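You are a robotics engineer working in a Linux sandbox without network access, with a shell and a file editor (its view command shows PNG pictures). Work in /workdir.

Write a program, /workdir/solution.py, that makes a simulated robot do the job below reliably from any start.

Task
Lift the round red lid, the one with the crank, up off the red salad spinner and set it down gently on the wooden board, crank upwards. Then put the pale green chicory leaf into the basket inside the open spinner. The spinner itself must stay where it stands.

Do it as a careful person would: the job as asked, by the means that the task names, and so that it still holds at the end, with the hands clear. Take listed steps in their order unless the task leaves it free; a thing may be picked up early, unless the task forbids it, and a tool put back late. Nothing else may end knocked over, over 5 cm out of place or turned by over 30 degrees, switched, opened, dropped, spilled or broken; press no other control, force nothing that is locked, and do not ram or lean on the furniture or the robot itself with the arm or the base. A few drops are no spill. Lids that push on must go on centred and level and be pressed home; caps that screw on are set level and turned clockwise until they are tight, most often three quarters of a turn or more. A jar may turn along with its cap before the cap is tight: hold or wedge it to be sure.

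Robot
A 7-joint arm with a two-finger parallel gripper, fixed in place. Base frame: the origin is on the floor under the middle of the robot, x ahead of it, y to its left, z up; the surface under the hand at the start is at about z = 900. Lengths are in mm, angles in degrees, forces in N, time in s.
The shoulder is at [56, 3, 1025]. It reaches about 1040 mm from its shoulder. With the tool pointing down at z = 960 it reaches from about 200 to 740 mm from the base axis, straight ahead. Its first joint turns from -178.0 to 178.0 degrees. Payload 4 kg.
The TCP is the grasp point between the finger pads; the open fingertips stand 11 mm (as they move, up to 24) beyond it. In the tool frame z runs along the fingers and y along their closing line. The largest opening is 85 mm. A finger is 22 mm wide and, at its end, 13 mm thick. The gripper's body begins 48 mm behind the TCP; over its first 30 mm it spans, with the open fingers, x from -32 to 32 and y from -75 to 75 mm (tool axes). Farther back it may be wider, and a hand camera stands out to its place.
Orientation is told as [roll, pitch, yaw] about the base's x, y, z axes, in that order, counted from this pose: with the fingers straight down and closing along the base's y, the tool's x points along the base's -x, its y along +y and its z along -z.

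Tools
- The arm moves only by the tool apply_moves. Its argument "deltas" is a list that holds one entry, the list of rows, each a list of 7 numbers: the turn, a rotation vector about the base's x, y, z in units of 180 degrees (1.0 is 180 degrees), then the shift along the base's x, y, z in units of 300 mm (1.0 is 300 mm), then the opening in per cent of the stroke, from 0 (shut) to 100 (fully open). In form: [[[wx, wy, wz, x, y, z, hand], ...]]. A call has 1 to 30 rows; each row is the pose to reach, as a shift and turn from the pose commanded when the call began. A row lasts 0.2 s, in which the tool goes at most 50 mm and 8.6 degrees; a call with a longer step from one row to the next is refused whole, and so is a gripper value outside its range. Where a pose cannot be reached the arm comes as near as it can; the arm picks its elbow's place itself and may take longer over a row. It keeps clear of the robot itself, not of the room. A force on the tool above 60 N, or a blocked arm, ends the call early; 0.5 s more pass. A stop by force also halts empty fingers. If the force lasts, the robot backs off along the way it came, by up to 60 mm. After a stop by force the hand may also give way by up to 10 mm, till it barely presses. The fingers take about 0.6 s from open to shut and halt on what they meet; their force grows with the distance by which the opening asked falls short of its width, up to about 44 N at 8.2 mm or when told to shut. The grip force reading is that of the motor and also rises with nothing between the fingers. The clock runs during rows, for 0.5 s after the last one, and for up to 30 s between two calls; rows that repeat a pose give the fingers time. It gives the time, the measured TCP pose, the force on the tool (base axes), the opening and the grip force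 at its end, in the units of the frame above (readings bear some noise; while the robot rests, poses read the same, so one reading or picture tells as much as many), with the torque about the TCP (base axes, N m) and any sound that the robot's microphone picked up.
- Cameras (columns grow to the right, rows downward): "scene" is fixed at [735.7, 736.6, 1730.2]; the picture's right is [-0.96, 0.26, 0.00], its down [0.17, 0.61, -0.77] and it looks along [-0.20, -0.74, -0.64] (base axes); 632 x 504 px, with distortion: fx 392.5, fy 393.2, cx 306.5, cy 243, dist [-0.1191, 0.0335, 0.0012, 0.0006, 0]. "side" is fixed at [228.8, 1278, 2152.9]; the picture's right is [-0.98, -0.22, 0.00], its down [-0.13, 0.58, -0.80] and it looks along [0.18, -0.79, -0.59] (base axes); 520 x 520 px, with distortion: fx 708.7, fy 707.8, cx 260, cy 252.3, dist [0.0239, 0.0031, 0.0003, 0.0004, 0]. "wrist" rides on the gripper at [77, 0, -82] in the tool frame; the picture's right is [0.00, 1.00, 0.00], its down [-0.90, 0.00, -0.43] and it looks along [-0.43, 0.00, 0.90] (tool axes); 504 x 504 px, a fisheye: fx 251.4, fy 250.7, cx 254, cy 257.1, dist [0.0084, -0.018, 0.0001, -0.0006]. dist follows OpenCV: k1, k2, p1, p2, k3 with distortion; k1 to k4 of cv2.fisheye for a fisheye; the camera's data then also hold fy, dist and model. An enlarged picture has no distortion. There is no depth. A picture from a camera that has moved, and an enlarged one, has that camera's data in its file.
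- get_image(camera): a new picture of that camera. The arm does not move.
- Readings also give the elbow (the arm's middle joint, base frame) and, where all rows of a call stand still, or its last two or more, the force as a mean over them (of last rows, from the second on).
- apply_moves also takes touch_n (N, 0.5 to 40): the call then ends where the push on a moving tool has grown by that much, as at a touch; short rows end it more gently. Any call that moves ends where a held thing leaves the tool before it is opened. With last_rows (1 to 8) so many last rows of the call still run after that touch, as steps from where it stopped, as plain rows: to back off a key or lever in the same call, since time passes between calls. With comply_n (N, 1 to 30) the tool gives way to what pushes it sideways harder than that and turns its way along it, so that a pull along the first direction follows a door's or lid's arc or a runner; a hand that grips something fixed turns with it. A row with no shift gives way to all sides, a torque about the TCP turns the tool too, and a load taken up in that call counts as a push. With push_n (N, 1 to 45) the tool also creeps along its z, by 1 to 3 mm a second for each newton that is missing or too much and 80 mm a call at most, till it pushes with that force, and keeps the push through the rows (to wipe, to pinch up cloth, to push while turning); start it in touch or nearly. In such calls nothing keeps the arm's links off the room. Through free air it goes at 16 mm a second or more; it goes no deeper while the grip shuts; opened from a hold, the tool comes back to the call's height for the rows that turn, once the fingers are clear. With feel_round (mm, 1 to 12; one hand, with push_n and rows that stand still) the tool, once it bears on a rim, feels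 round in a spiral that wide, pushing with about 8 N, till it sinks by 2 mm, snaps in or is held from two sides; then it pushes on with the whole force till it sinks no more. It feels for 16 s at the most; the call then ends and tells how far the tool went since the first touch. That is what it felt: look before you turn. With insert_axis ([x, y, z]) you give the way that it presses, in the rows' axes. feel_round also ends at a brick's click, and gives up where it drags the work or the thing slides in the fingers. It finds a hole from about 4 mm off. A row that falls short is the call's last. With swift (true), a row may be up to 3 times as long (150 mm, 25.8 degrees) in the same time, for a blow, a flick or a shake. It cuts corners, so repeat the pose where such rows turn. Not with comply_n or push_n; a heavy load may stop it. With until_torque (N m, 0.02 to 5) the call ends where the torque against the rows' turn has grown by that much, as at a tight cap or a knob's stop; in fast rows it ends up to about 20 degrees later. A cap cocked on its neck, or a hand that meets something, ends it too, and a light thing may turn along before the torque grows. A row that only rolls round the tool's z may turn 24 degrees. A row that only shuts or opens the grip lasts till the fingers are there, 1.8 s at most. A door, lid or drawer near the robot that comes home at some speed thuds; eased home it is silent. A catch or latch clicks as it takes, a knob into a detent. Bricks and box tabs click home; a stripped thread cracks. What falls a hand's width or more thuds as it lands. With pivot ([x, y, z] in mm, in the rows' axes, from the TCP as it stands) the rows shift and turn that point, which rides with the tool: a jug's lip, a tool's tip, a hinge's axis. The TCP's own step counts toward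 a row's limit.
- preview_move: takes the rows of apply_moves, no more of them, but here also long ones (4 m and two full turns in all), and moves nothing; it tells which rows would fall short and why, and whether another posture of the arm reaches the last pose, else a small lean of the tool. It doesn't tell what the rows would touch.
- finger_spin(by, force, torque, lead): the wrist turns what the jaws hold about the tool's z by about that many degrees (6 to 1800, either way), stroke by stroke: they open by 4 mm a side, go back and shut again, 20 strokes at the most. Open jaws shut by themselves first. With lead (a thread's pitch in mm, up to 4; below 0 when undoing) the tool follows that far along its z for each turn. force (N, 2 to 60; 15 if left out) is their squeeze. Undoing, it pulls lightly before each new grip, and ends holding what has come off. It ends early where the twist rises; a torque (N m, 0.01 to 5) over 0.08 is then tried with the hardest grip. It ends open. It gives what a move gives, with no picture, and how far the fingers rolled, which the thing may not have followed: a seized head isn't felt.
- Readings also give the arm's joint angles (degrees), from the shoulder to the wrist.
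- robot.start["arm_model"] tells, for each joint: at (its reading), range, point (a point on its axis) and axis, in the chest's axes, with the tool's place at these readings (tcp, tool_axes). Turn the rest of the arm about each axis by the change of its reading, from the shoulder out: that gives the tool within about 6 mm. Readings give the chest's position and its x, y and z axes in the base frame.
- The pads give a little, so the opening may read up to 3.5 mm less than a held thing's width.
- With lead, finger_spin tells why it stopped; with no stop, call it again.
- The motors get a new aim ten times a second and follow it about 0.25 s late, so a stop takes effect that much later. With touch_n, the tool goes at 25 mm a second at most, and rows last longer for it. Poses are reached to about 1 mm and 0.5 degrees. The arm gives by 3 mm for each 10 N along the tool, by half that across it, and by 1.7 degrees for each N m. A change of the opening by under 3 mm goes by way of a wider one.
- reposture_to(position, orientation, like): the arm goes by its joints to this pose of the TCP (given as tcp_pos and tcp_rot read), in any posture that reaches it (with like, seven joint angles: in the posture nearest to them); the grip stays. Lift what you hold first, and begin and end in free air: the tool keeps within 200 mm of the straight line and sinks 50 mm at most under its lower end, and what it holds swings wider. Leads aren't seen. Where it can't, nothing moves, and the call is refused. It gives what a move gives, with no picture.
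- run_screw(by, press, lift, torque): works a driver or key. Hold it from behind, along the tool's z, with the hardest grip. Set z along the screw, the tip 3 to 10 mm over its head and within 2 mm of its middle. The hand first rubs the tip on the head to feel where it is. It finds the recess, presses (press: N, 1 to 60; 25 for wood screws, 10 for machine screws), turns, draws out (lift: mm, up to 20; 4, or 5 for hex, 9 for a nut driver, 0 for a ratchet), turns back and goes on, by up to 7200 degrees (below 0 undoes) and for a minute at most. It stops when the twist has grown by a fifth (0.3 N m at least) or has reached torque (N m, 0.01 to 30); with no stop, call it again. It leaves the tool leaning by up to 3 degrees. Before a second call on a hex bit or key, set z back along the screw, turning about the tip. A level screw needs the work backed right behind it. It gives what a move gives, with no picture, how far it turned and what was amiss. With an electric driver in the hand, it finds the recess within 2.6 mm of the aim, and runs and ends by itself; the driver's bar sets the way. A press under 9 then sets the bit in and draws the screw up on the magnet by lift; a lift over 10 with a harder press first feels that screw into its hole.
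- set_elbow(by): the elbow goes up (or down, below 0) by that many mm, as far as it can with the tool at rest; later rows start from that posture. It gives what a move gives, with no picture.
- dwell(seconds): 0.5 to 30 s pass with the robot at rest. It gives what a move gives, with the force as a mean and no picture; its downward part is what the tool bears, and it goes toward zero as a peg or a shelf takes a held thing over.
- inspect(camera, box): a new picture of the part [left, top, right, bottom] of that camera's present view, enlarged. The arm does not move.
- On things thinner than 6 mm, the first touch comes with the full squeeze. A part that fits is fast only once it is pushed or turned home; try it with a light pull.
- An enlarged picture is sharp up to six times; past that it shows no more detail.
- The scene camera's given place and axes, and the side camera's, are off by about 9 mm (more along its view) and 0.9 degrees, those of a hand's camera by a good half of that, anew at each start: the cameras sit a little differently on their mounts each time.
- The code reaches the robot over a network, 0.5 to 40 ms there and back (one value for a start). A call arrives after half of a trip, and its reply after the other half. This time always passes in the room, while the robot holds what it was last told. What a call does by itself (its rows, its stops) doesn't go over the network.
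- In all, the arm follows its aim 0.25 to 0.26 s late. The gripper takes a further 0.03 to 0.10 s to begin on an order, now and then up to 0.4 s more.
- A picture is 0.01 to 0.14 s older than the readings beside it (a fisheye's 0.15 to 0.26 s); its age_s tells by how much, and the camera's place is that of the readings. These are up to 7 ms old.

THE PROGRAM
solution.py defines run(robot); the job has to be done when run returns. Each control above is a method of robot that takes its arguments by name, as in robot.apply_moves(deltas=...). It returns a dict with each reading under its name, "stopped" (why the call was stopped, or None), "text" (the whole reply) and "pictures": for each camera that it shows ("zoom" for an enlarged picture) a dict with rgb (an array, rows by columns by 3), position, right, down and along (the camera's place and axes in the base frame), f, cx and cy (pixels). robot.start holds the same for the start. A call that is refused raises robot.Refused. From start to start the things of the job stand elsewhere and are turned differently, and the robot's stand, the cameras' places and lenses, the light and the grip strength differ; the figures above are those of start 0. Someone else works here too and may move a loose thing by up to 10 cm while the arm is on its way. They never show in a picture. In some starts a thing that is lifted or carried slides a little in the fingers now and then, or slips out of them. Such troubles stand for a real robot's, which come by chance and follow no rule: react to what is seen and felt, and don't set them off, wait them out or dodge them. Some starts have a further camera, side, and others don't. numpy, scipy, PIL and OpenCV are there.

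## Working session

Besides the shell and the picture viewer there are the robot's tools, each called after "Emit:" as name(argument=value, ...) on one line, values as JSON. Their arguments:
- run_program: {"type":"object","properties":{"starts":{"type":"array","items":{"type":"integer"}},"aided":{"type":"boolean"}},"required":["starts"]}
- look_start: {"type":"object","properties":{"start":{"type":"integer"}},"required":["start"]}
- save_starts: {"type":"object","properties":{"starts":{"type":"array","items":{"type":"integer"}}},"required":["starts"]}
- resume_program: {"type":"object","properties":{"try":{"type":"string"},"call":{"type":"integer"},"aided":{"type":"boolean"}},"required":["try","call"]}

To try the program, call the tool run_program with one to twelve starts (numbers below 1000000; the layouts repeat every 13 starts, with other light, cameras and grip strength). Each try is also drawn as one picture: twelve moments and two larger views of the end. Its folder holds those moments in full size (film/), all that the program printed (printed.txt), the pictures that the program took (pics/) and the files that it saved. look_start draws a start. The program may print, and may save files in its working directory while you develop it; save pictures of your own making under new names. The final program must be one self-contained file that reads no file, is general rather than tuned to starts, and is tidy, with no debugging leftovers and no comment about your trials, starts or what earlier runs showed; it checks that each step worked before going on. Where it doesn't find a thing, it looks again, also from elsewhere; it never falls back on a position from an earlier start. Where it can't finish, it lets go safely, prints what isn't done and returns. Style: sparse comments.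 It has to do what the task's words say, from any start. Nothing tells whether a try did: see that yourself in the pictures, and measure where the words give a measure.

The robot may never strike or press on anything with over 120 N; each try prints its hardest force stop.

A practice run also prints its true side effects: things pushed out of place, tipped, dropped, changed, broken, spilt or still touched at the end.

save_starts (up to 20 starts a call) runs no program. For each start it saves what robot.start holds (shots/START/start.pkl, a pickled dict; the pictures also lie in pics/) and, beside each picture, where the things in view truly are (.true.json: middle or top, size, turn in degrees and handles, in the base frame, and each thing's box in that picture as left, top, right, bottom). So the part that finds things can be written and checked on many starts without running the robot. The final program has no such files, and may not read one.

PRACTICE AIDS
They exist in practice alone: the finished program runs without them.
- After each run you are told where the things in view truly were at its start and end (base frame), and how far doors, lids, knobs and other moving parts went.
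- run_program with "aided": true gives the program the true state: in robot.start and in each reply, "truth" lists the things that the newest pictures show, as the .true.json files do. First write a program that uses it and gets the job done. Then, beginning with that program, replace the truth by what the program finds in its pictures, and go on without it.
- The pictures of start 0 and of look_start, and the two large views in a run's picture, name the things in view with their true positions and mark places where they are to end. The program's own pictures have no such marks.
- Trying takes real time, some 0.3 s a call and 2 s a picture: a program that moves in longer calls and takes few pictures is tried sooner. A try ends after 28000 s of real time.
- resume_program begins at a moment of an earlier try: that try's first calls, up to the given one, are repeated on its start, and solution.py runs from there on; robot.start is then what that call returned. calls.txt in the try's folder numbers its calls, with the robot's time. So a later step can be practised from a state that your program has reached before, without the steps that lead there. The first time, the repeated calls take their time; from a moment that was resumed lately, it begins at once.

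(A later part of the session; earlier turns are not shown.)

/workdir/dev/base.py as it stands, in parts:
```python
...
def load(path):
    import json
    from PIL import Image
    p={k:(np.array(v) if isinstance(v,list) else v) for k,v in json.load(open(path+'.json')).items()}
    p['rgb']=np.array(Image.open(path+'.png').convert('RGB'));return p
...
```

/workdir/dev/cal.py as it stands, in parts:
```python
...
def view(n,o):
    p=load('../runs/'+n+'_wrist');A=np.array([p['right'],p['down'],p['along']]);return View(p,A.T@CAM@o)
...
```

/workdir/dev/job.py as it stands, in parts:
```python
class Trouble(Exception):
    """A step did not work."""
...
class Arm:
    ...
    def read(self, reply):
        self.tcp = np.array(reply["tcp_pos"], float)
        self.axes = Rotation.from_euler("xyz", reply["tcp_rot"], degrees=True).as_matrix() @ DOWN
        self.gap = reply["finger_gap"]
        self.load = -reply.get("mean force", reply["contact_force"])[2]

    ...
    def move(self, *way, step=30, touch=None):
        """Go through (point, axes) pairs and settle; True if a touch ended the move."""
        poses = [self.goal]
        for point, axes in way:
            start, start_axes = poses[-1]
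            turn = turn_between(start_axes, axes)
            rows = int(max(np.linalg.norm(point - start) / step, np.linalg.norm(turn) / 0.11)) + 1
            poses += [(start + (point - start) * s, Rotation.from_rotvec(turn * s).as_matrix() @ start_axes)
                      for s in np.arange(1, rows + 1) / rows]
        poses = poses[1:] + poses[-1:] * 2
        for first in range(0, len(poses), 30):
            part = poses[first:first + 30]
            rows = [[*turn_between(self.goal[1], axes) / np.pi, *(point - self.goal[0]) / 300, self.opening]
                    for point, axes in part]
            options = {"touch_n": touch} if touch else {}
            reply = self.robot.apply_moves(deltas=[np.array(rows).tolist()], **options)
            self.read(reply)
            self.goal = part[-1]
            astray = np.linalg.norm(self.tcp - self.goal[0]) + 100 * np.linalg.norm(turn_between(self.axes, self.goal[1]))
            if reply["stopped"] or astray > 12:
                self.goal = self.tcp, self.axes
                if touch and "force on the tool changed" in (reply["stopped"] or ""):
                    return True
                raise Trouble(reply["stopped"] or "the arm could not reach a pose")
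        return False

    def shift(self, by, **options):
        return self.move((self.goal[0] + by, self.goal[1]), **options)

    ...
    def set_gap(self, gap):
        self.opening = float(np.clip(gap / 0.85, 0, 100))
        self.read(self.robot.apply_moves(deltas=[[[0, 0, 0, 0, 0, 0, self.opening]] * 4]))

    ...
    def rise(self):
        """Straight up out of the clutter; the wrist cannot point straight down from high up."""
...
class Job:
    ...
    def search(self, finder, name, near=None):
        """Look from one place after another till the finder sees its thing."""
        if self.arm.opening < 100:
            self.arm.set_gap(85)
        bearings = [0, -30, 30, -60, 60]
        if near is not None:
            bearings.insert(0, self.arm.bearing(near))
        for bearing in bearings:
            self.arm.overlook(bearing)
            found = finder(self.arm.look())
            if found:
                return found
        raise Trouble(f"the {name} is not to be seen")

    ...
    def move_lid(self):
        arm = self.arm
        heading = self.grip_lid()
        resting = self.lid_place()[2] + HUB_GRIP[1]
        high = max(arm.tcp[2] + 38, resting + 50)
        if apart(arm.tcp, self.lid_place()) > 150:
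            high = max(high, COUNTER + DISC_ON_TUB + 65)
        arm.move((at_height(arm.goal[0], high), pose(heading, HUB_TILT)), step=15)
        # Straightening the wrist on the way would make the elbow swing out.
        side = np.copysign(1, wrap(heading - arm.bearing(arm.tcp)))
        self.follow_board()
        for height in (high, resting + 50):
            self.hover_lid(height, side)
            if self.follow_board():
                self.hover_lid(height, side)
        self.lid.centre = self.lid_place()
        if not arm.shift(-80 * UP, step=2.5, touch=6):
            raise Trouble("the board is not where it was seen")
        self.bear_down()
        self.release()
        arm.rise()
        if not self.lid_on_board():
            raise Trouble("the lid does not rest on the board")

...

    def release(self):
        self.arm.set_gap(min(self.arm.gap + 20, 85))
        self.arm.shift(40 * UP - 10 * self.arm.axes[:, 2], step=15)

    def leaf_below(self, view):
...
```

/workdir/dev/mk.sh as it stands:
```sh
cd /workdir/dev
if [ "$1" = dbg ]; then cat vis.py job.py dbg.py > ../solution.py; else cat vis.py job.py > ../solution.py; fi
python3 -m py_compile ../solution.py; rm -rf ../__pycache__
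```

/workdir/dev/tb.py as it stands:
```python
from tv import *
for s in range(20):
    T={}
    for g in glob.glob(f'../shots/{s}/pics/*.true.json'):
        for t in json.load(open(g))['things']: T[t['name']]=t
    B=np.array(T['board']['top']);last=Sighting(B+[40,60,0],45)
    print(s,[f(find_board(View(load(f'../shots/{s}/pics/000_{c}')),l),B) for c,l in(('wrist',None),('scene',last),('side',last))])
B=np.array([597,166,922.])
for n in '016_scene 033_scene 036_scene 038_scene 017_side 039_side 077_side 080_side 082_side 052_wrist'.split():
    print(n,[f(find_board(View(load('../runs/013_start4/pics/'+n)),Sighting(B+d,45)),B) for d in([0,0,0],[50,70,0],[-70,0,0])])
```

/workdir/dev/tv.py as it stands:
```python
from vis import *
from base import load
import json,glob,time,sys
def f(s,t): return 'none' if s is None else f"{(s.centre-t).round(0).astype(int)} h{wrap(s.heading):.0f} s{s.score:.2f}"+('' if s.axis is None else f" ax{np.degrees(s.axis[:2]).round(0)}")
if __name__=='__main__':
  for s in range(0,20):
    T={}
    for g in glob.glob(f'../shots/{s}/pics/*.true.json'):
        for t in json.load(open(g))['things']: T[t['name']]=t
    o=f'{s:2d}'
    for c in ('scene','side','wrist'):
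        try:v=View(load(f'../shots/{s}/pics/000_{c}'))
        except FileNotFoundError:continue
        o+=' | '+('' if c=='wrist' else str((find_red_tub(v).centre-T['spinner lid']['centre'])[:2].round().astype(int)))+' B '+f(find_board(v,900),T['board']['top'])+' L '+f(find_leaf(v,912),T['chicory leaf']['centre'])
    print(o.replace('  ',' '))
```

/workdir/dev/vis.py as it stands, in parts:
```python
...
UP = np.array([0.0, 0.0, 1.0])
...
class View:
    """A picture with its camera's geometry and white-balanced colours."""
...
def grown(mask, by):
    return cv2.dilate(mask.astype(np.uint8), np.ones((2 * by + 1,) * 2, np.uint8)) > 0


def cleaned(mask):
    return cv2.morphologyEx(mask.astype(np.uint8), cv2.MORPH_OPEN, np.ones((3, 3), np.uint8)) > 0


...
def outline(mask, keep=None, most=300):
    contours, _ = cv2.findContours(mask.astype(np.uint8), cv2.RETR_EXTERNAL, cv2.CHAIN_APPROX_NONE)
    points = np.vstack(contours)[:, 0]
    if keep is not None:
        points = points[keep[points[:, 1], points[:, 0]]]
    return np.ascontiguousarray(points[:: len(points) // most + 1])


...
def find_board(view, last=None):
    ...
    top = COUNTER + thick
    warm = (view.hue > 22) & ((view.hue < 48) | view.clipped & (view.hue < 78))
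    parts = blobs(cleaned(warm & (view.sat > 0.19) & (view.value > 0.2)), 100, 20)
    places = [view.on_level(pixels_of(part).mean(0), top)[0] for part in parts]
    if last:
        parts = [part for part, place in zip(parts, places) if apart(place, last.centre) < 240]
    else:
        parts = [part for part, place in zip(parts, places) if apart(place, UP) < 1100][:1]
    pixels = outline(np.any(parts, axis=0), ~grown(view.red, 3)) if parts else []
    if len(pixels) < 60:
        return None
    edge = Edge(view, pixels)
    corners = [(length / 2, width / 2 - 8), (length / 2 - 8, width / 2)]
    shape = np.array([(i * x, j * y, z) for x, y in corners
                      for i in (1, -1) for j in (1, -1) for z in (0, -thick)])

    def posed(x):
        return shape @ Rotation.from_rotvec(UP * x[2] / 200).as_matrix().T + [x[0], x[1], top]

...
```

Emit:
run_program(starts=[6,11], aided=true)

```text
start 6: the program ran to its end; ended at 86 s after 51 calls; force stops 0; side effects: none; picture: runs/014_start6/film.png
truly, at the start (base frame, mm): spinner lid middle [705.0, -299.0, 1183.0], turned -141.0 degrees; board top [597.0, 166.0, 922.0], turned -135.0 degrees; chicory leaf middle [395.0, 28.0, 907.0], turned -135.0 degrees; spiral slicer frame middle [463.0, -200.0, 980.0], turned -90.0 degrees; slicer crank middle [458.0, -269.0, 1004.0], turned to 0.0 degrees (shut 0.0, open 360.0); slicer carriage middle [458.0, -271.0, 951.0], slid to 0.0 (shut 0.0, open 95.0); flat slicer frame middle [307.0, -204.0, 917.0], turned -94.0 degrees; handled box grater middle [785.0, -117.0, 1003.0], turned 153.0 degrees; salad spinner middle [706.0, -298.0, 1031.0], turned -135.0 degrees; wooden board middle [597.0, 166.0, 911.0], turned -135.0 degrees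; worn spatula middle [830.0, -105.0, 995.0], turned -28.0 degrees; spinner crank middle [799.0, -269.0, 1263.0], turned to -0.0 degrees (shut 0.0, open 360.0); black scoop middle [798.0, -56.0, 980.0], turned -24.0 degrees; shallow pull-out bin middle [409.0, -76.0, 748.0], slid to 0.0 (shut 0.0, open 220.0); deep pull-out bin middle [498.0, 12.0, 736.0], slid to 0.0 (shut 0.0, open 220.0); cream spatula middle [863.0, -115.0, 961.0], turned -26.0 degrees
truly, at the end (base frame, mm): spinner lid middle [701.0, -299.0, 1183.0], turned -140.0 degrees; board top [597.0, 166.0, 922.0], turned -135.0 degrees; chicory leaf middle [395.0, 28.0, 907.0], turned -135.0 degrees; spinner crank middle [794.0, -269.0, 1263.0], turned to -1.4 degrees (shut 0.0, open 360.0); salad spinner middle [706.0, -298.0, 1031.0], turned -135.0 degrees; slicer crank middle [458.0, -269.0, 1004.0], turned to 0.0 degrees (shut 0.0, open 360.0); mill crank middle [436.0, -541.0, 1066.0], turned to -0.0 degrees (shut 0.0, open 360.0); slicer carriage middle [458.0, -271.0, 951.0], slid to 0.0 (shut 0.0, open 95.0); food mill middle [433.0, -492.0, 993.0], turned 173.0 degrees; handled box grater middle [785.0, -117.0, 1003.0], turned 153.0 degrees
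truly, parts that move: slicer crank turns from 0 (shut) to 360 (open) degrees: 0 at the start, 0 to 0 on the way, 0 at the end; slicer carriage slides from 0 (shut) to 95 (open) mm: 0 at the start, 0 to 0 on the way, 0 at the end; spinner crank turns from 0 (shut) to 360 (open) degrees: -0 at the start, -1.4 to 0.2 on the way, -1.4 at the end; shallow pull-out bin slides from 0 (shut) to 220 (open) mm: 0 at the start, 0 to 0 on the way, 0 at the end; deep pull-out bin slides from 0 (shut) to 220 (open) mm: 0 at the start, 0 to 0 on the way, 0 at the end; mill crank turns from 0 (shut) to 360 (open) degrees: -0 at the start, -0 to -0 on the way, -0 at the end
move_lid: stopped in row 1: the held thing left the tool; the commanded pose is now the measured one
move_lid: the lid cannot be made out
move_lid: the lid cannot be made out
move_lid: the lid cannot be made out
move_lid failed
Not done: the lid is not on the board; the leaf is not in the basket

start 11: the program ran to its end; ended at 158 s after 71 calls; force stops 0; side effects: none; picture: runs/014_start11/film.png
truly, at the start (base frame, mm): spinner lid middle [740.0, -264.0, 1183.0], turned -141.0 degrees; board top [632.0, 201.0, 922.0], turned -135.0 degrees; chicory leaf middle [431.0, 63.0, 907.0], turned -135.0 degrees; flat slicer frame middle [343.0, -168.0, 917.0], turned -94.0 degrees; spiral slicer frame middle [499.0, -164.0, 980.0], turned -90.0 degrees; slicer crank middle [494.0, -234.0, 1004.0], turned to 0.0 degrees (shut 0.0, open 360.0); slicer carriage middle [494.0, -235.0, 951.0], slid to 0.0 (shut 0.0, open 95.0); left stacking bar middle [214.0, -319.0, 988.0], turned to -0.0 degrees (shut 0.0, open 175.0); black tamper middle [162.0, -311.0, 1055.0], turned -135.0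 degrees; narrow plating ring middle [132.0, -255.0, 929.0], turned -135.0 degrees; shallow pull-out bin middle [444.0, -41.0, 748.0], slid to 0.0 (shut 0.0, open 220.0); wooden board middle [632.0, 201.0, 911.0], turned -135.0 degrees; deep pull-out bin middle [534.0, 48.0, 736.0], slid to 0.0 (shut 0.0, open 220.0); red nozzle case middle [149.0, -357.0, 943.0], turned -135.0 degrees; steel pudding mould middle [81.0, -296.0, 935.0], turned -135.0 degrees; piping nozzle middle [81.0, -296.0, 929.0], turned -135.0 degrees
truly, at the end (base frame, mm): spinner lid middle [631.0, 220.0, 965.0], turned -111.0 degrees; board top [632.0, 201.0, 922.0], turned -135.0 degrees; chicory leaf middle [744.0, -264.0, 931.0], turned -18.0 degrees; slicer crank middle [494.0, -234.0, 1004.0], turned to 0.0 degrees (shut 0.0, open 360.0); spiral slicer frame middle [499.0, -164.0, 980.0], turned -90.0 degrees; slicer carriage middle [494.0, -235.0, 951.0], slid to 0.0 (shut 0.0, open 95.0)
truly, parts that move: slicer crank turns from 0 (shut) to 360 (open) degrees: 0 at the start, 0 to 0 on the way, 0 at the end; slicer carriage slides from 0 (shut) to 95 (open) mm: 0 at the start, 0 to 0 on the way, 0 at the end; left stacking bar turns from 0 (shut) to 175 (open) degrees: -0 at the start, -0 to -0 on the way, -0 at the end; shallow pull-out bin slides from 0 (shut) to 220 (open) mm: 0 at the start, 0 to 0 on the way, 0 at the end; deep pull-out bin slides from 0 (shut) to 220 (open) mm: 0 at the start, 0 to 0 on the way, 0 at the end; spinner crank turns from 0 (shut) to 360 (open) degrees: -0 at the start, -0.6 to 0.1 on the way, 0.1 at the end; mill crank turns from 0 (shut) to 360 (open) degrees: -0 at the start, -0 to -0 on the way, -0 at the end; spinner basket turns from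 0 (shut) to 360 (open) degrees: -0 at the start, -0 to 0.3 on the way, 0.3 at the end
Done.
```

```bash
cd /workdir; cut -c1-190 runs/014_start6/log.txt | sed -n 4,50p; echo; cut -c1-190 runs/014_start11/log.txt | sed -n '15,200p'
```

```text
4 overlook<survey<attempt 14.5 [479.9, -0.1, 1320.0] Fz 0.6 gap 85.4 0.0 [4,-6,3,72,1,79,-1]   
5 overlook<survey 15.6 [479.8, -0.1, 1320.0] Fz -0.03 gap 85.4 0.1 [4,-6,3,72,0,79,0]   
6 get_image wrist
  > camera_offset [-4.5   0.5  -0.25]
7 get_image wrist
  > find_lid [ 708.  -296.  1219.4] h20 s1.33 [ 0.4 -0.3] err [ 3.   3.  -2.6]
8 get_image wrist
  > find_board [597.4 166.7 922. ] h45 s0.97  err [0.4 0.7 0. ]
9 get_image scene
  > find_board [605.9 167.4 922. ] h45 s1.00  err [8.9 1.4 0. ]
10 get_image side
  > find_board [585.7 166.2 922. ] h44 s1.00  err [-11.3   0.2   0. ]
11 get_image wrist
  > find_leaf [399.8  29.8 912. ] h-136 s0.80  err [4.8 1.8 0. ]
12 view_lid<grip_lid 28.1 [589.9, -241.1, 1371.1] Fz 0.26 gap 85.4 0.0 [-11,8,18,58,-6,65,4]   
13 get_image wrist
  > find_lid [ 705.8 -297.4 1221. ] h19 s1.92 [-0.3  0.3] err [ 0.8  1.6 -1. ]
14 grip_lid<move_lid 31.8 [637.5, -311.9, 1301.3] Fz -0.13 gap 85.4 0.0 [-61,23,-13,76,-75,60,93]   
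15 get_image wrist
  > find_lid [ 704.7 -299.1 1221.7] h18 s1.39 [-0.1  0.4] err [-0.3 -0.1 -0.3]
16 set_gap<grip_lid<move_lid 33.8 [637.6, -311.8, 1301.1] Fz -0.05 gap 55.4 0.0 [-61,23,-13,76,-75,60,93]   
17 approach<grip_lid 38.3 [694.6, -301.2, 1248.3] Fz -0.26 gap 55.4 0.0 [-56,28,-15,77,-78,52,99]    rel [ 10.4   2.2 -65.3] t0
18 grip_lid<move_lid 41.1 [695.5, -301.0, 1237.4] Fz 1.2 gap 55.4 0.1 [-56,29,-15,78,-79,51,102] stopped in row 11: the force on the tool changed by as much    rel [  9.5   2.  -54.4] t0
19 set_gap<grip_lid<move_lid 42.6 [695.2, -300.5, 1238.0] Fz 2.13 gap 33.9 41.7 [-56,29,-15,78,-79,51,101]    rel [  9.8   1.5 -55. ] t0
20 shift<grip_lid 44.3 [696.2, -300.3, 1248.5] Fz -6.94 gap 33.9 42.2 [-56,28,-14,77,-78,52,99]    rel [  9.8   2.3 -55.5] t0
21 move_lid<attempt 45.9 [695.8, -299.8, 1287.1] Fz 0.22 gap 0.0 32.1 [-55,27,-13,71,-73,54,90]   
22 get_image scene
  > find_board [606.  167.4 922. ] h45 s1.00  err [9.  1.4 0. ]
23 hover_lid<move_lid 46.9 [695.8, -298.2, 1286.2] Fz 0.5 gap 0.0 32.5 [-55,27,-13,71,-74,54,90] stopped in row 1: the held thing left the tool; the commande  
24 set_gap<release<let_go 48.4 [695.9, -300.3, 1286.2] Fz 0.0 gap 19.8 0.0 [-55,27,-13,71,-74,54,90]   
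25 shift<release 49.9 [685.7, -302.0, 1328.5] Fz 0.21 gap 19.8 0.0 [-55,26,-11,66,-70,57,83]   
26 rise<let_go 51.1 [685.7, -302.1, 1328.3] Fz -0.03 gap 19.8 0.0 [-55,26,-11,66,-70,57,83]   
27 rise<let_go 52.6 [687.0, -302.4, 1328.0] Fz -0.06 gap 19.8 0.1 [-49,31,-4,46,-55,71,55]   
28 view_lid<grip_lid 54.9 [585.5, -245.0, 1371.1] Fz 0.33 gap 19.8 0.1 [-18,7,9,59,-2,64,1]   
29 get_image wrist
  > find_lid [ 701.4 -297.5 1221.1] h19 s1.83 [-0.2  0.3] err [ 0.4  1.5 -0.9]
30 grip_lid<move_lid 57.9 [634.9, -312.4, 1300.8] Fz -0.08 gap 19.8 0.1 [-67,23,-21,76,-72,57,92]   
31 get_image wrist
  > find_lid None
32 set_gap<release<let_go 59.6 [635.3, -311.1, 1301.6] Fz -0.06 gap 39.9 0.1 [-66,23,-21,76,-72,57,92]   
33 shift<release 61.1 [624.6, -314.3, 1342.9] Fz 0.04 gap 39.9 0.0 [-67,22,-19,70,-69,61,84]   
34 rise<let_go 62.2 [624.6, -314.4, 1342.8] Fz 0.05 gap 39.9 0.1 [-67,22,-19,70,-69,61,84]   
35 rise<let_go 63.6 [624.7, -315.7, 1343.3] Fz 0.05 gap 39.9 0.0 [-61,25,-14,56,-56,70,62]   
36 view_lid<grip_lid 65.9 [584.1, -245.0, 1370.5] Fz -0.09 gap 39.9 0.1 [-29,8,-5,59,1,64,0]   
37 get_image wrist
  > find_lid [ 701.5 -297.3 1221.8] h19 s1.83 [-0.4  0.4] err [ 0.5  1.7 -0.2]
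38 grip_lid<move_lid 68.8 [634.0, -313.6, 1299.4] Fz -0.01 gap 39.9 0.0 [-76,26,-36,76,-64,52,89]   

  > find_board [624.9 210.4 922. ] h45 s1.00  err [-7.1  9.4  0. ]
11 get_image wrist
  > find_leaf [433.   66.8 912. ] h-139 s0.66  err [2.  3.8 0. ]
12 view_lid<grip_lid 26.7 [616.4, -215.6, 1367.2] Fz -0.01 gap 85.0 0.0 [-9,10,17,57,-5,64,3]   
13 get_image wrist
  > find_lid [ 739.2 -262.1 1221.5] h18 s1.86 [-0.1 -0.2] err [-0.8  1.9 -0.5]
14 grip_lid<move_lid 29.6 [672.1, -274.1, 1302.9] Fz 0.07 gap 85.0 0.0 [-62,22,-24,78,-71,49,89]   
15 get_image wrist
  > find_lid [ 738.7 -264.4 1222.2] h17 s1.39 [0.7 0.1] err [-1.3 -0.4  0.2]
16 set_gap<grip_lid<move_lid 31.5 [672.2, -274.1, 1302.7] Fz 0.06 gap 55.1 0.1 [-62,22,-24,78,-71,49,89]   
17 approach<grip_lid 36.0 [729.9, -265.9, 1249.1] Fz -0.02 gap 55.1 0.1 [-56,29,-26,77,-72,40,95]    rel [ 10.1   1.9 -66.1] t0
18 grip_lid<move_lid 38.9 [730.0, -265.8, 1237.2] Fz 1.5 gap 55.1 0.1 [-57,30,-26,78,-74,40,98] stopped in row 12: the force on the tool changed by as much    rel [ 10.    1.8 -54.2] t0
19 set_gap<grip_lid<move_lid 40.7 [729.6, -265.8, 1237.9] Fz 1.86 gap 33.5 28.6 [-57,30,-26,78,-74,40,98]    rel [ 10.4   1.8 -54.9] t0
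20 shift<grip_lid 43.2 [729.4, -265.4, 1248.3] Fz -7.64 gap 33.5 28.8 [-56,29,-25,77,-72,40,94]    rel [ 10.6   2.4 -55.3] t0
21 move_lid<attempt 44.7 [729.4, -264.5, 1286.2] Fz -6.97 gap 33.5 29.0 [-55,28,-24,73,-69,42,88]    rel [ 10.6   2.5 -55.2] t1
22 get_image scene
  > find_board [640.4 184.4 922. ] h45 s1.00  err [  8.4 -16.6   0. ]
23 hover_lid<move_lid 49.3 [621.7, 212.0, 1286.8] Fz -7.51 gap 33.5 28.8 [-36,7,-42,101,-86,32,99]    rel [  8.3   7.  -54.8] t0
24 get_image scene
  > find_board [641.9 187.6 922. ] h44 s0.64  err [  9.9 -13.4   0. ]
25 hover_lid<move_lid 52.1 [623.8, 212.2, 1066.0] Fz -8.02 gap 33.5 29.2 [-18,28,-27,124,-136,45,168]    rel [  8.2   6.8 -55. ] t1
26 get_image scene
  > find_board [642.7 185.1 922. ] h46 s0.33  err [ 10.7 -15.9   0. ]
27 shift<move_lid 57.6 [622.5, 212.8, 1019.9] Fz -2.7 gap 33.5 29.0 [-4,32,-8,127,-138,59,169] stopped in row 24: the force on the tool changed by as much    rel [  8.5   7.2 -54.9] t0
28 shift<bear_down 58.7 [622.2, 213.0, 1019.9] Fz -1.75 gap 33.5 28.0 [-4,32,-8,127,-138,59,169]    rel [  8.8   7.  -54.9] t0
29 shift<bear_down 59.9 [622.2, 213.0, 1019.9] Fz 1.92 gap 33.5 29.1 [-4,32,-8,127,-138,59,170]    rel [  8.8   7.  -54.9] t0
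30 set_gap<release<move_lid 62.6 [622.3, 213.1, 1019.4] Fz -0.02 gap 53.6 0.6 [-3,32,-8,127,-138,58,169]    rel [  8.7   6.9 -54.4] t0
31 shift<release 64.1 [615.9, 206.3, 1059.7] Fz 0.16 gap 53.6 0.1 [-5,25,-8,126,-133,53,162]   
32 rise<move_lid 66.1 [616.2, 208.7, 1189.7] Fz 0.51 gap 53.6 0.0 [-7,10,-11,115,-112,39,130]   
33 rise<move_lid 69.0 [613.4, 206.2, 1319.8] Fz 0.28 gap 53.6 0.0 [7,13,3,60,-34,71,30]   
34 set_gap<search<lid_on_board 70.6 [613.4, 206.3, 1319.7] Fz -0.07 gap 85.1 0.0 [7,13,3,60,-34,71,30]   
35 overlook<search<lid_on_board 72.9 [452.2, 150.2, 1320.0] Fz -0.9 gap 85.1 0.2 [18,-6,-2,72,-1,79,1]   
36 overlook<search 74.1 [452.5, 150.5, 1319.8] Fz 0.05 gap 85.1 0.1 [18,-6,-2,72,0,79,0]   
37 get_image wrist
  > find_lid [ 627.6  219.7 1002. ] h48 s1.92 [0.1 0.2] err [-3.4 -0.3 -2. ]
38 get_image scene
  > find_board [641.1 184.6 922. ] h45 s0.47  err [  9.1 -16.4   0. ]
39 overlook<search<grip_leaf 76.1 [473.2, 73.7, 1319.8] Fz 0.3 gap 85.1 0.1 [13,-6,3,72,0,79,0]   
40 overlook<search 77.2 [473.5, 75.0, 1320.1] Fz 0.01 gap 85.1 0.1 [13,-6,3,72,0,79,0]   
41 get_image wrist
  > find_leaf [430.7  66.7 912. ] h-136 s0.74  err [-0.3  3.7  0. ]
42 grip_leaf<move_leaf 89.1 [428.9, 65.2, 1189.4] Fz 0.23 gap 85.1 0.1 [12,9,4,70,-1,101,-145]   
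43 approach<grip_leaf 94.5 [430.3, 66.2, 1081.0] Fz -0.26 gap 85.1 0.1 [13,9,3,90,-1,81,-145]   
44 get_image wrist
  > find_leaf [434.8  64.8 912. ] h-135 s0.92  err [3.8 1.8 0. ]
45 approach<grip_leaf 100.2 [436.2, 64.7, 1002.7] Fz -0.05 gap 85.1 0.1 [12,13,4,100,-1,67,-144]   
46 get_image wrist
  > find_leaf [433.9  64.2 912. ] h-135 s0.91  err [2.9 1.2 0. ]
47 set_gap<grip_leaf<move_leaf 103.2 [436.3, 64.7, 1002.8] Fz -0.23 gap 56.5 0.0 [12,13,4,100,-1,67,-144]   
48 approach<grip_leaf 106.8 [436.9, 67.9, 938.7] Fz -0.17 gap 56.5 0.0 [13,17,4,107,-1,56,-144]    rel [ -5.9  -4.9 -31.7] t1
49 grip_leaf<move_leaf 110.1 [437.9, 68.1, 919.6] Fz 0.3 gap 56.5 0.1 [13,19,4,109,-2,52,-143] stopped in row 14: the force on the tool changed by as much    rel [ -6.9  -5.1 -12.6] t1
50 get_image wrist
  > find_leaf [432.6  63.5 912.3] h-135 s0.76  err [1.6 0.5 0.3]
51 grip_leaf<move_leaf 111.7 [437.3, 68.0, 923.9] Fz 0.13 gap 56.5 0.0 [13,18,4,109,-2,53,-143]    rel [ -6.3  -5.  -16.9] t1
52 set_gap<grip_leaf<move_leaf 113.3 [437.2, 68.0, 923.9] Fz 0.0 gap 45.4 0.0 [13,18,4,109,-2,53,-143]    rel [ -6.2  -5.  -16.9] t1
53 set_gap<grip_leaf<move_leaf 114.8 [437.2, 68.0, 923.8] Fz -0.18 gap 40.5 0.0 [13,18,4,109,-2,53,-143]    rel [ -5.2  -6.  -16.8] t7
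54 set_gap<grip_leaf<move_leaf 116.4 [437.2, 68.0, 924.0] Fz 0.06 gap 39.6 10.0 [13,18,4,109,-2,53,-143]    rel [ -6.2  -6.  -17. ] t7
55 set_gap<grip_leaf<move_leaf 117.9 [437.2, 68.1, 924.1] Fz 0.27 gap 38.7 26.1 [13,18,4,109,-2,53,-143]    rel [ -6.2  -6.1 -17.1] t7
56 shift<grip_leaf 119.8 [436.9, 67.7, 963.3] Fz 0.37 gap 38.7 26.5 [13,15,4,105,-1,60,-144]    rel [ -5.9  -5.7 -17.3] t7
57 move_leaf<attempt 126.2 [551.4, -192.3, 1251.5] Fz -0.03 gap 38.7 26.5 [-20,10,1,66,0,75,0]    rel [ 14.6  -5.7 -10.5] t35
58 get_image wrist
  > find_open_tub [ 743.8 -263.5  900. ] h0 s0.92  err [ 2.8 -0.5  0. ]
59 move_leaf<attempt 128.7 [691.2, -246.6, 1239.0] Fz -0.4 gap 38.7 26.3 [-21,29,2,42,-2,74,1]    rel [15.8 -5.4 -9. ] t40
60 get_image wrist
  > find_open_tub [ 739.5 -261.7  900. ] h0 s0.78  err [-1.5  1.3  0. ]
61 approach<move_leaf 140.7 [734.9, -261.1, 979.4] Fz 0.2 gap 38.7 26.7 [-21,61,3,18,-3,92,1]    rel [ 10.1  -3.9 -15.4] t14
62 approach<move_leaf 142.0 [734.9, -261.2, 971.1] Fz -0.14 gap 38.7 26.3 [-21,62,3,18,-3,92,1]    rel [ 10.1  -3.8 -16.1] t14
63 move_leaf<attempt 144.4 [733.5, -262.5, 953.7] Fz -0.4 gap 38.7 26.4 [-21,63,3,20,-3,91,1] stopped in row 9: the force on the tool changed by as much a   rel [  9.5  -3.5 -16.7] t12
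64 set_gap<move_leaf<attempt 146.0 [733.5, -262.5, 953.8] Fz 0.02 gap 56.5 0.1 [-21,63,3,20,-3,91,1]    rel [ 10.5  -1.5 -22.8] t24
65 move_leaf<attempt 150.3 [692.5, -245.1, 1241.9] Fz -0.02 gap 56.5 0.1 [-20,29,3,42,-2,74,0]   
66 set_gap<leaf_in_basket<move_leaf 151.9 [692.5, -245.1, 1242.1] Fz -0.16 gap 84.7 0.1 [-20,29,3,42,-2,74,0]   
67 leaf_in_basket<move_leaf 153.0 [692.5, -245.1, 1242.0] Fz 0.12 gap 84.7 0.1 [-20,29,3,42,-2,74,0]   
68 get_image wrist
  > find_leaf [ 741.9 -261.2  938. ] h-19 s0.86  err [-2.1  2.8  2. ]
69 leaf_in_basket<move_leaf 154.6 [692.5, -245.1, 1242.0] Fz 0.19 gap 84.7 0.1 [-20,29,3,42,-2,74,0]   
70 overlook<run<run 156.9 [479.3, -0.1, 1320.1] Fz 0.6 gap 84.7 0.1 [-1,-6,0,72,0,79,0]   
71 overlook<run 158.1 [481.2, 0.7, 1319.5] Fz 0.08 gap 84.7 0.1 [-1,-6,-1,71,0,79,0]   
```

```bash
cd /workdir/dev; ls ../runs/014_start6/pics | grep png | tr '\n' ' '; python3 - <<'EOF'
from tv import *
ims=[]
for n in('013_start4/pics/036_scene','013_start4/pics/038_scene'):
    v=View(load('../runs/'+n))
    warm = (v.hue > 22) & ((v.hue < 48) | v.clipped & (v.hue < 78))
    m=cleaned(warm & (v.sat > 0.19) & (v.value > 0.2))
    im=v.rgb.astype(np.uint8).copy();p=outline(m,most=99999);im[p[:,1],p[:,0]]=(0,255,0)
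    ims.append(cv2.resize(im[280:500,240:480],None,fx=3,fy=3,interpolation=cv2.INTER_NEAREST))
    print(v.hue[450,360],v.sat[450,360],v.hue[425,360],v.sat[425,360],v.value[425,360])
g=sorted(glob.glob('../runs/014_start6/pics/0[34]*wrist.png'))
ims.append(cv2.resize(cv2.imread(g[1])[...,::-1],(660,660)));print(g)
cv2.imwrite('../pics/m.png',np.hstack(ims)[...,::-1])
EOF
```

```text
000_scene.png 000_side.png 000_wrist.png 008_wrist.png 009_wrist.png 010_wrist.png 011_scene.png 012_side.png 013_wrist.png 016_wrist.png 018_wrist.png 027_scene.png 035_wrist.png 038_wrist.png 045_wrist.png 048_wrist.png 055_wrist.png 058_wrist.png 20.697056 0.28173214 35.474533 0.58166814 0.54800296
22.0745 0.18758425 35.758938 0.7398442 0.3989297
['../runs/014_start6/pics/035_wrist.png', '../runs/014_start6/pics/038_wrist.png', '../runs/014_start6/pics/045_wrist.png', '../runs/014_start6/pics/048_wrist.png']
```

View /workdir/pics/m.png

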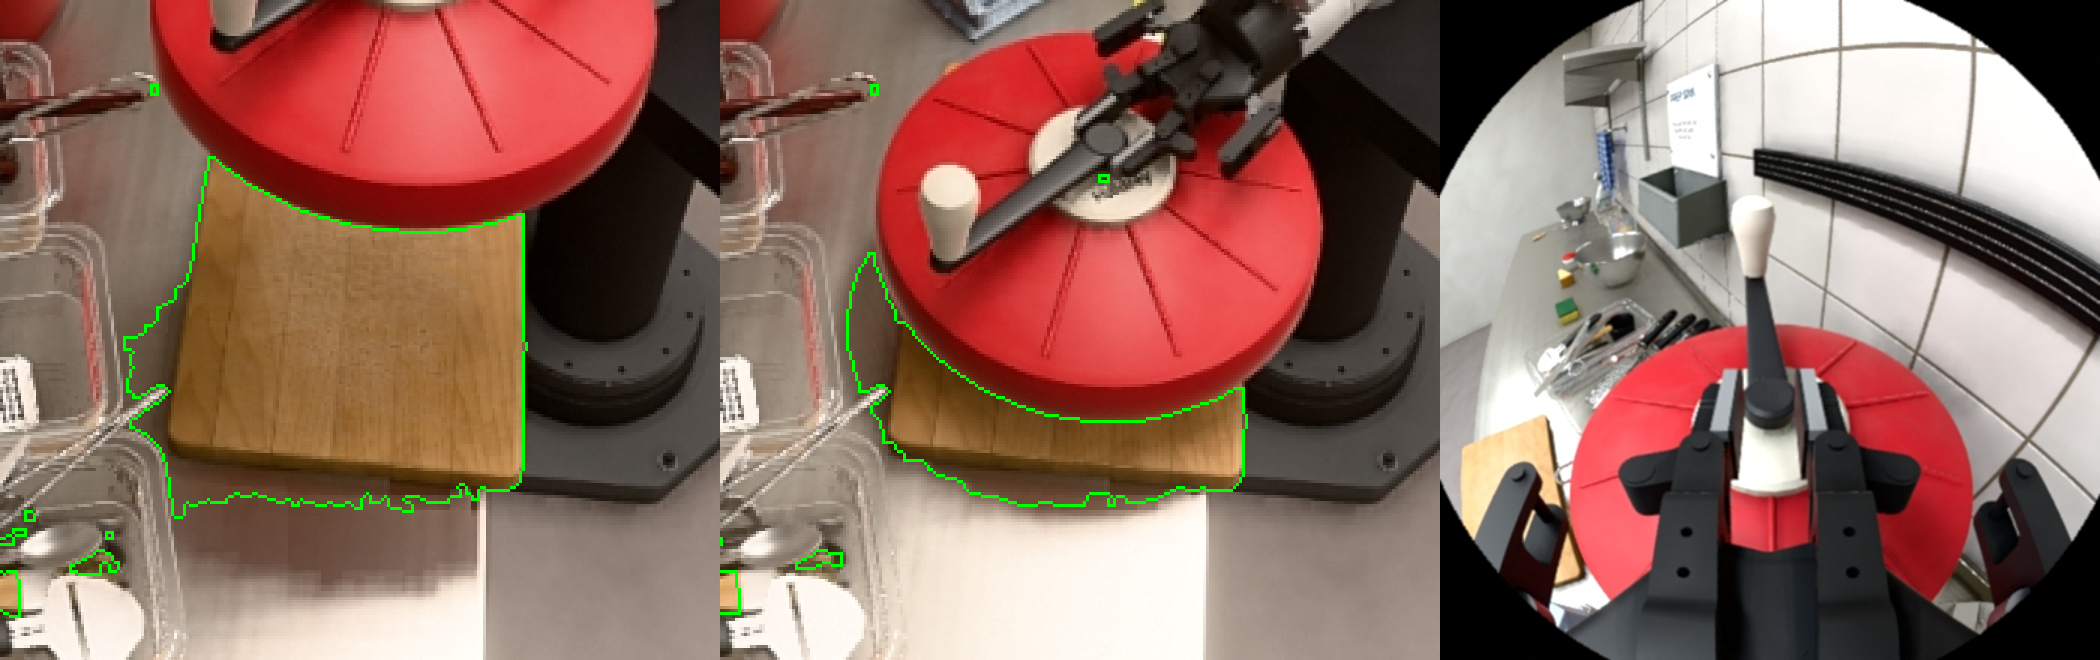

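```bash
cd /workdir/dev; python3 - <<'EOF'
s=open('vis.py').read()
s=s.replace('''    pixels = outline(np.any(parts, axis=0), ~grown(view.red, 3)) if parts else []
    if len(pixels) < 60:
''','''    if not parts:
        return None
    wood = np.any(parts, axis=0)
    # Its reflection in the steel is paler than the wood itself.
    wood = cleaned(wood & (view.sat > 0.6 * np.percentile(view.sat[wood], 75)))
    pixels = outline(wood, ~grown(view.red, 3)) if wood.any() else []
    if len(pixels) < 60:
''')
open('vis.py','w').write(s)
s=open('job.py').read()
s=s.replace('''        poses = [self.goal]
''','''        held = self.holding
        poses = [self.goal]
''')
s=s.replace('''            if reply["stopped"] or astray > 12:
                self.goal = self.tcp, self.axes
''','''            if reply["stopped"] or astray > 12:
                self.goal = self.tcp, self.axes
            if held and not self.holding:
                raise Trouble("the thing slipped out of the fingers")
            if reply["stopped"] or astray > 12:
''')
s=s.replace('''        if self.arm.opening < 100:
            self.arm.set_gap(85)
''','')
s=s.replace('''        self.release()
        arm.rise()
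''','''        self.leave()
''')
s=s.replace('''    def release(self):
        self.arm.set_gap(min(self.arm.gap + 20, 85))
        self.arm.shift(40 * UP - 10 * self.arm.axes[:, 2], step=15)
''','''    def leave(self):
        """Open a little, draw back, and only then open fully."""
        arm = self.arm
        if arm.holding:
            arm.set_gap(arm.gap + 20)
        arm.shift(40 * UP - 10 * arm.axes[:, 2], step=15)
        arm.rise()
        arm.set_gap(85)
''')
open('job.py','w').write(s)
EOF
grep -n "release\|leave" job.py; python3 tb.py | tail -22; sh mk.sh dbg
```

```text
255:        self.leave()
265:    def leave(self):
382:        """Put down whatever is still held, open the hand and leave."""
386:        self.leave()
8 ['[ 2 -4  0] h45 s0.72', '[-1  1  0] h45 s1.00', '[ 7 -7  0] h45 s1.00']
9 ['[7 8 0] h45 s0.86', '[ -2 -12   0] h45 s0.94', '[22  8  0] h45 s1.00']
10 ['[ 0 -1  0] h45 s0.89', '[-2 10  0] h46 s0.97', '[-9  2  0] h45 s1.00']
11 ['[6 1 0] h44 s0.83', '[  8 -17   0] h45 s1.00', '[-7  9  0] h45 s1.00']
12 ['[5 2 0] h45 s0.92', '[  1 -21   0] h45 s0.92', '[2 5 0] h45 s1.00']
13 ['[14  3  0] h44 s0.86', '[-12  13   0] h45 s0.92', '[6 3 0] h45 s1.00']
14 ['[ 6 -5  0] h45 s0.86', '[ 4 41  0] h45 s1.00', '[14 16  0] h45 s1.00']
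15 ['[2 0 0] h45 s0.83', '[ 0 42  0] h44 s0.92', '[2 0 0] h44 s0.97']
16 ['[ 3 -1  0] h45 s0.89', '[-4  3  0] h45 s1.00', '[5 0 0] h45 s1.00']
17 ['[-2 -6  0] h44 s0.86', '[14 12  0] h45 s1.00', '[-5 -9  0] h45 s1.00']
18 ['[1 1 0] h45 s0.86', '[13  6  0] h45 s1.00', '[-6 18  0] h45 s1.00']
19 ['[ 2 -8  0] h45 s0.69', '[10  4  0] h45 s1.00', '[11  9  0] h45 s0.94']
016_scene ['[ 3 30  0] h45 s1.00', '[ 3 30  0] h45 s1.00', '[ 3 30  0] h45 s1.00']
033_scene ['[ 3 31  0] h45 s1.00', '[ 3 31  0] h45 s1.00', '[ 3 31  0] h45 s1.00']
036_scene ['[18 45  0] h45 s0.69', '[18 45  0] h45 s0.69', '[18 45  0] h45 s0.69']
038_scene ['[20 24  0] h51 s0.42', '[20 24  0] h51 s0.42', '[20 24  0] h51 s0.42']
017_side ['[6 5 0] h45 s1.00', '[6 5 0] h45 s1.00', '[6 5 0] h45 s1.00']
039_side ['[7 4 0] h45 s0.33', '[7 4 0] h45 s0.33', '[7 4 0] h45 s0.33']
077_side ['[6 5 0] h45 s0.58', '[6 5 0] h45 s0.58', '[6 5 0] h45 s0.58']
080_side ['[6 5 0] h45 s0.58', '[6 5 0] h45 s0.58', '[6 5 0] h45 s0.58']
082_side ['[7 4 0] h45 s0.33', 'none', '[7 4 0] h45 s0.33']
052_wrist ['[6 1 0] h44 s0.28', 'none', '[6 1 0] h44 s0.28']
```

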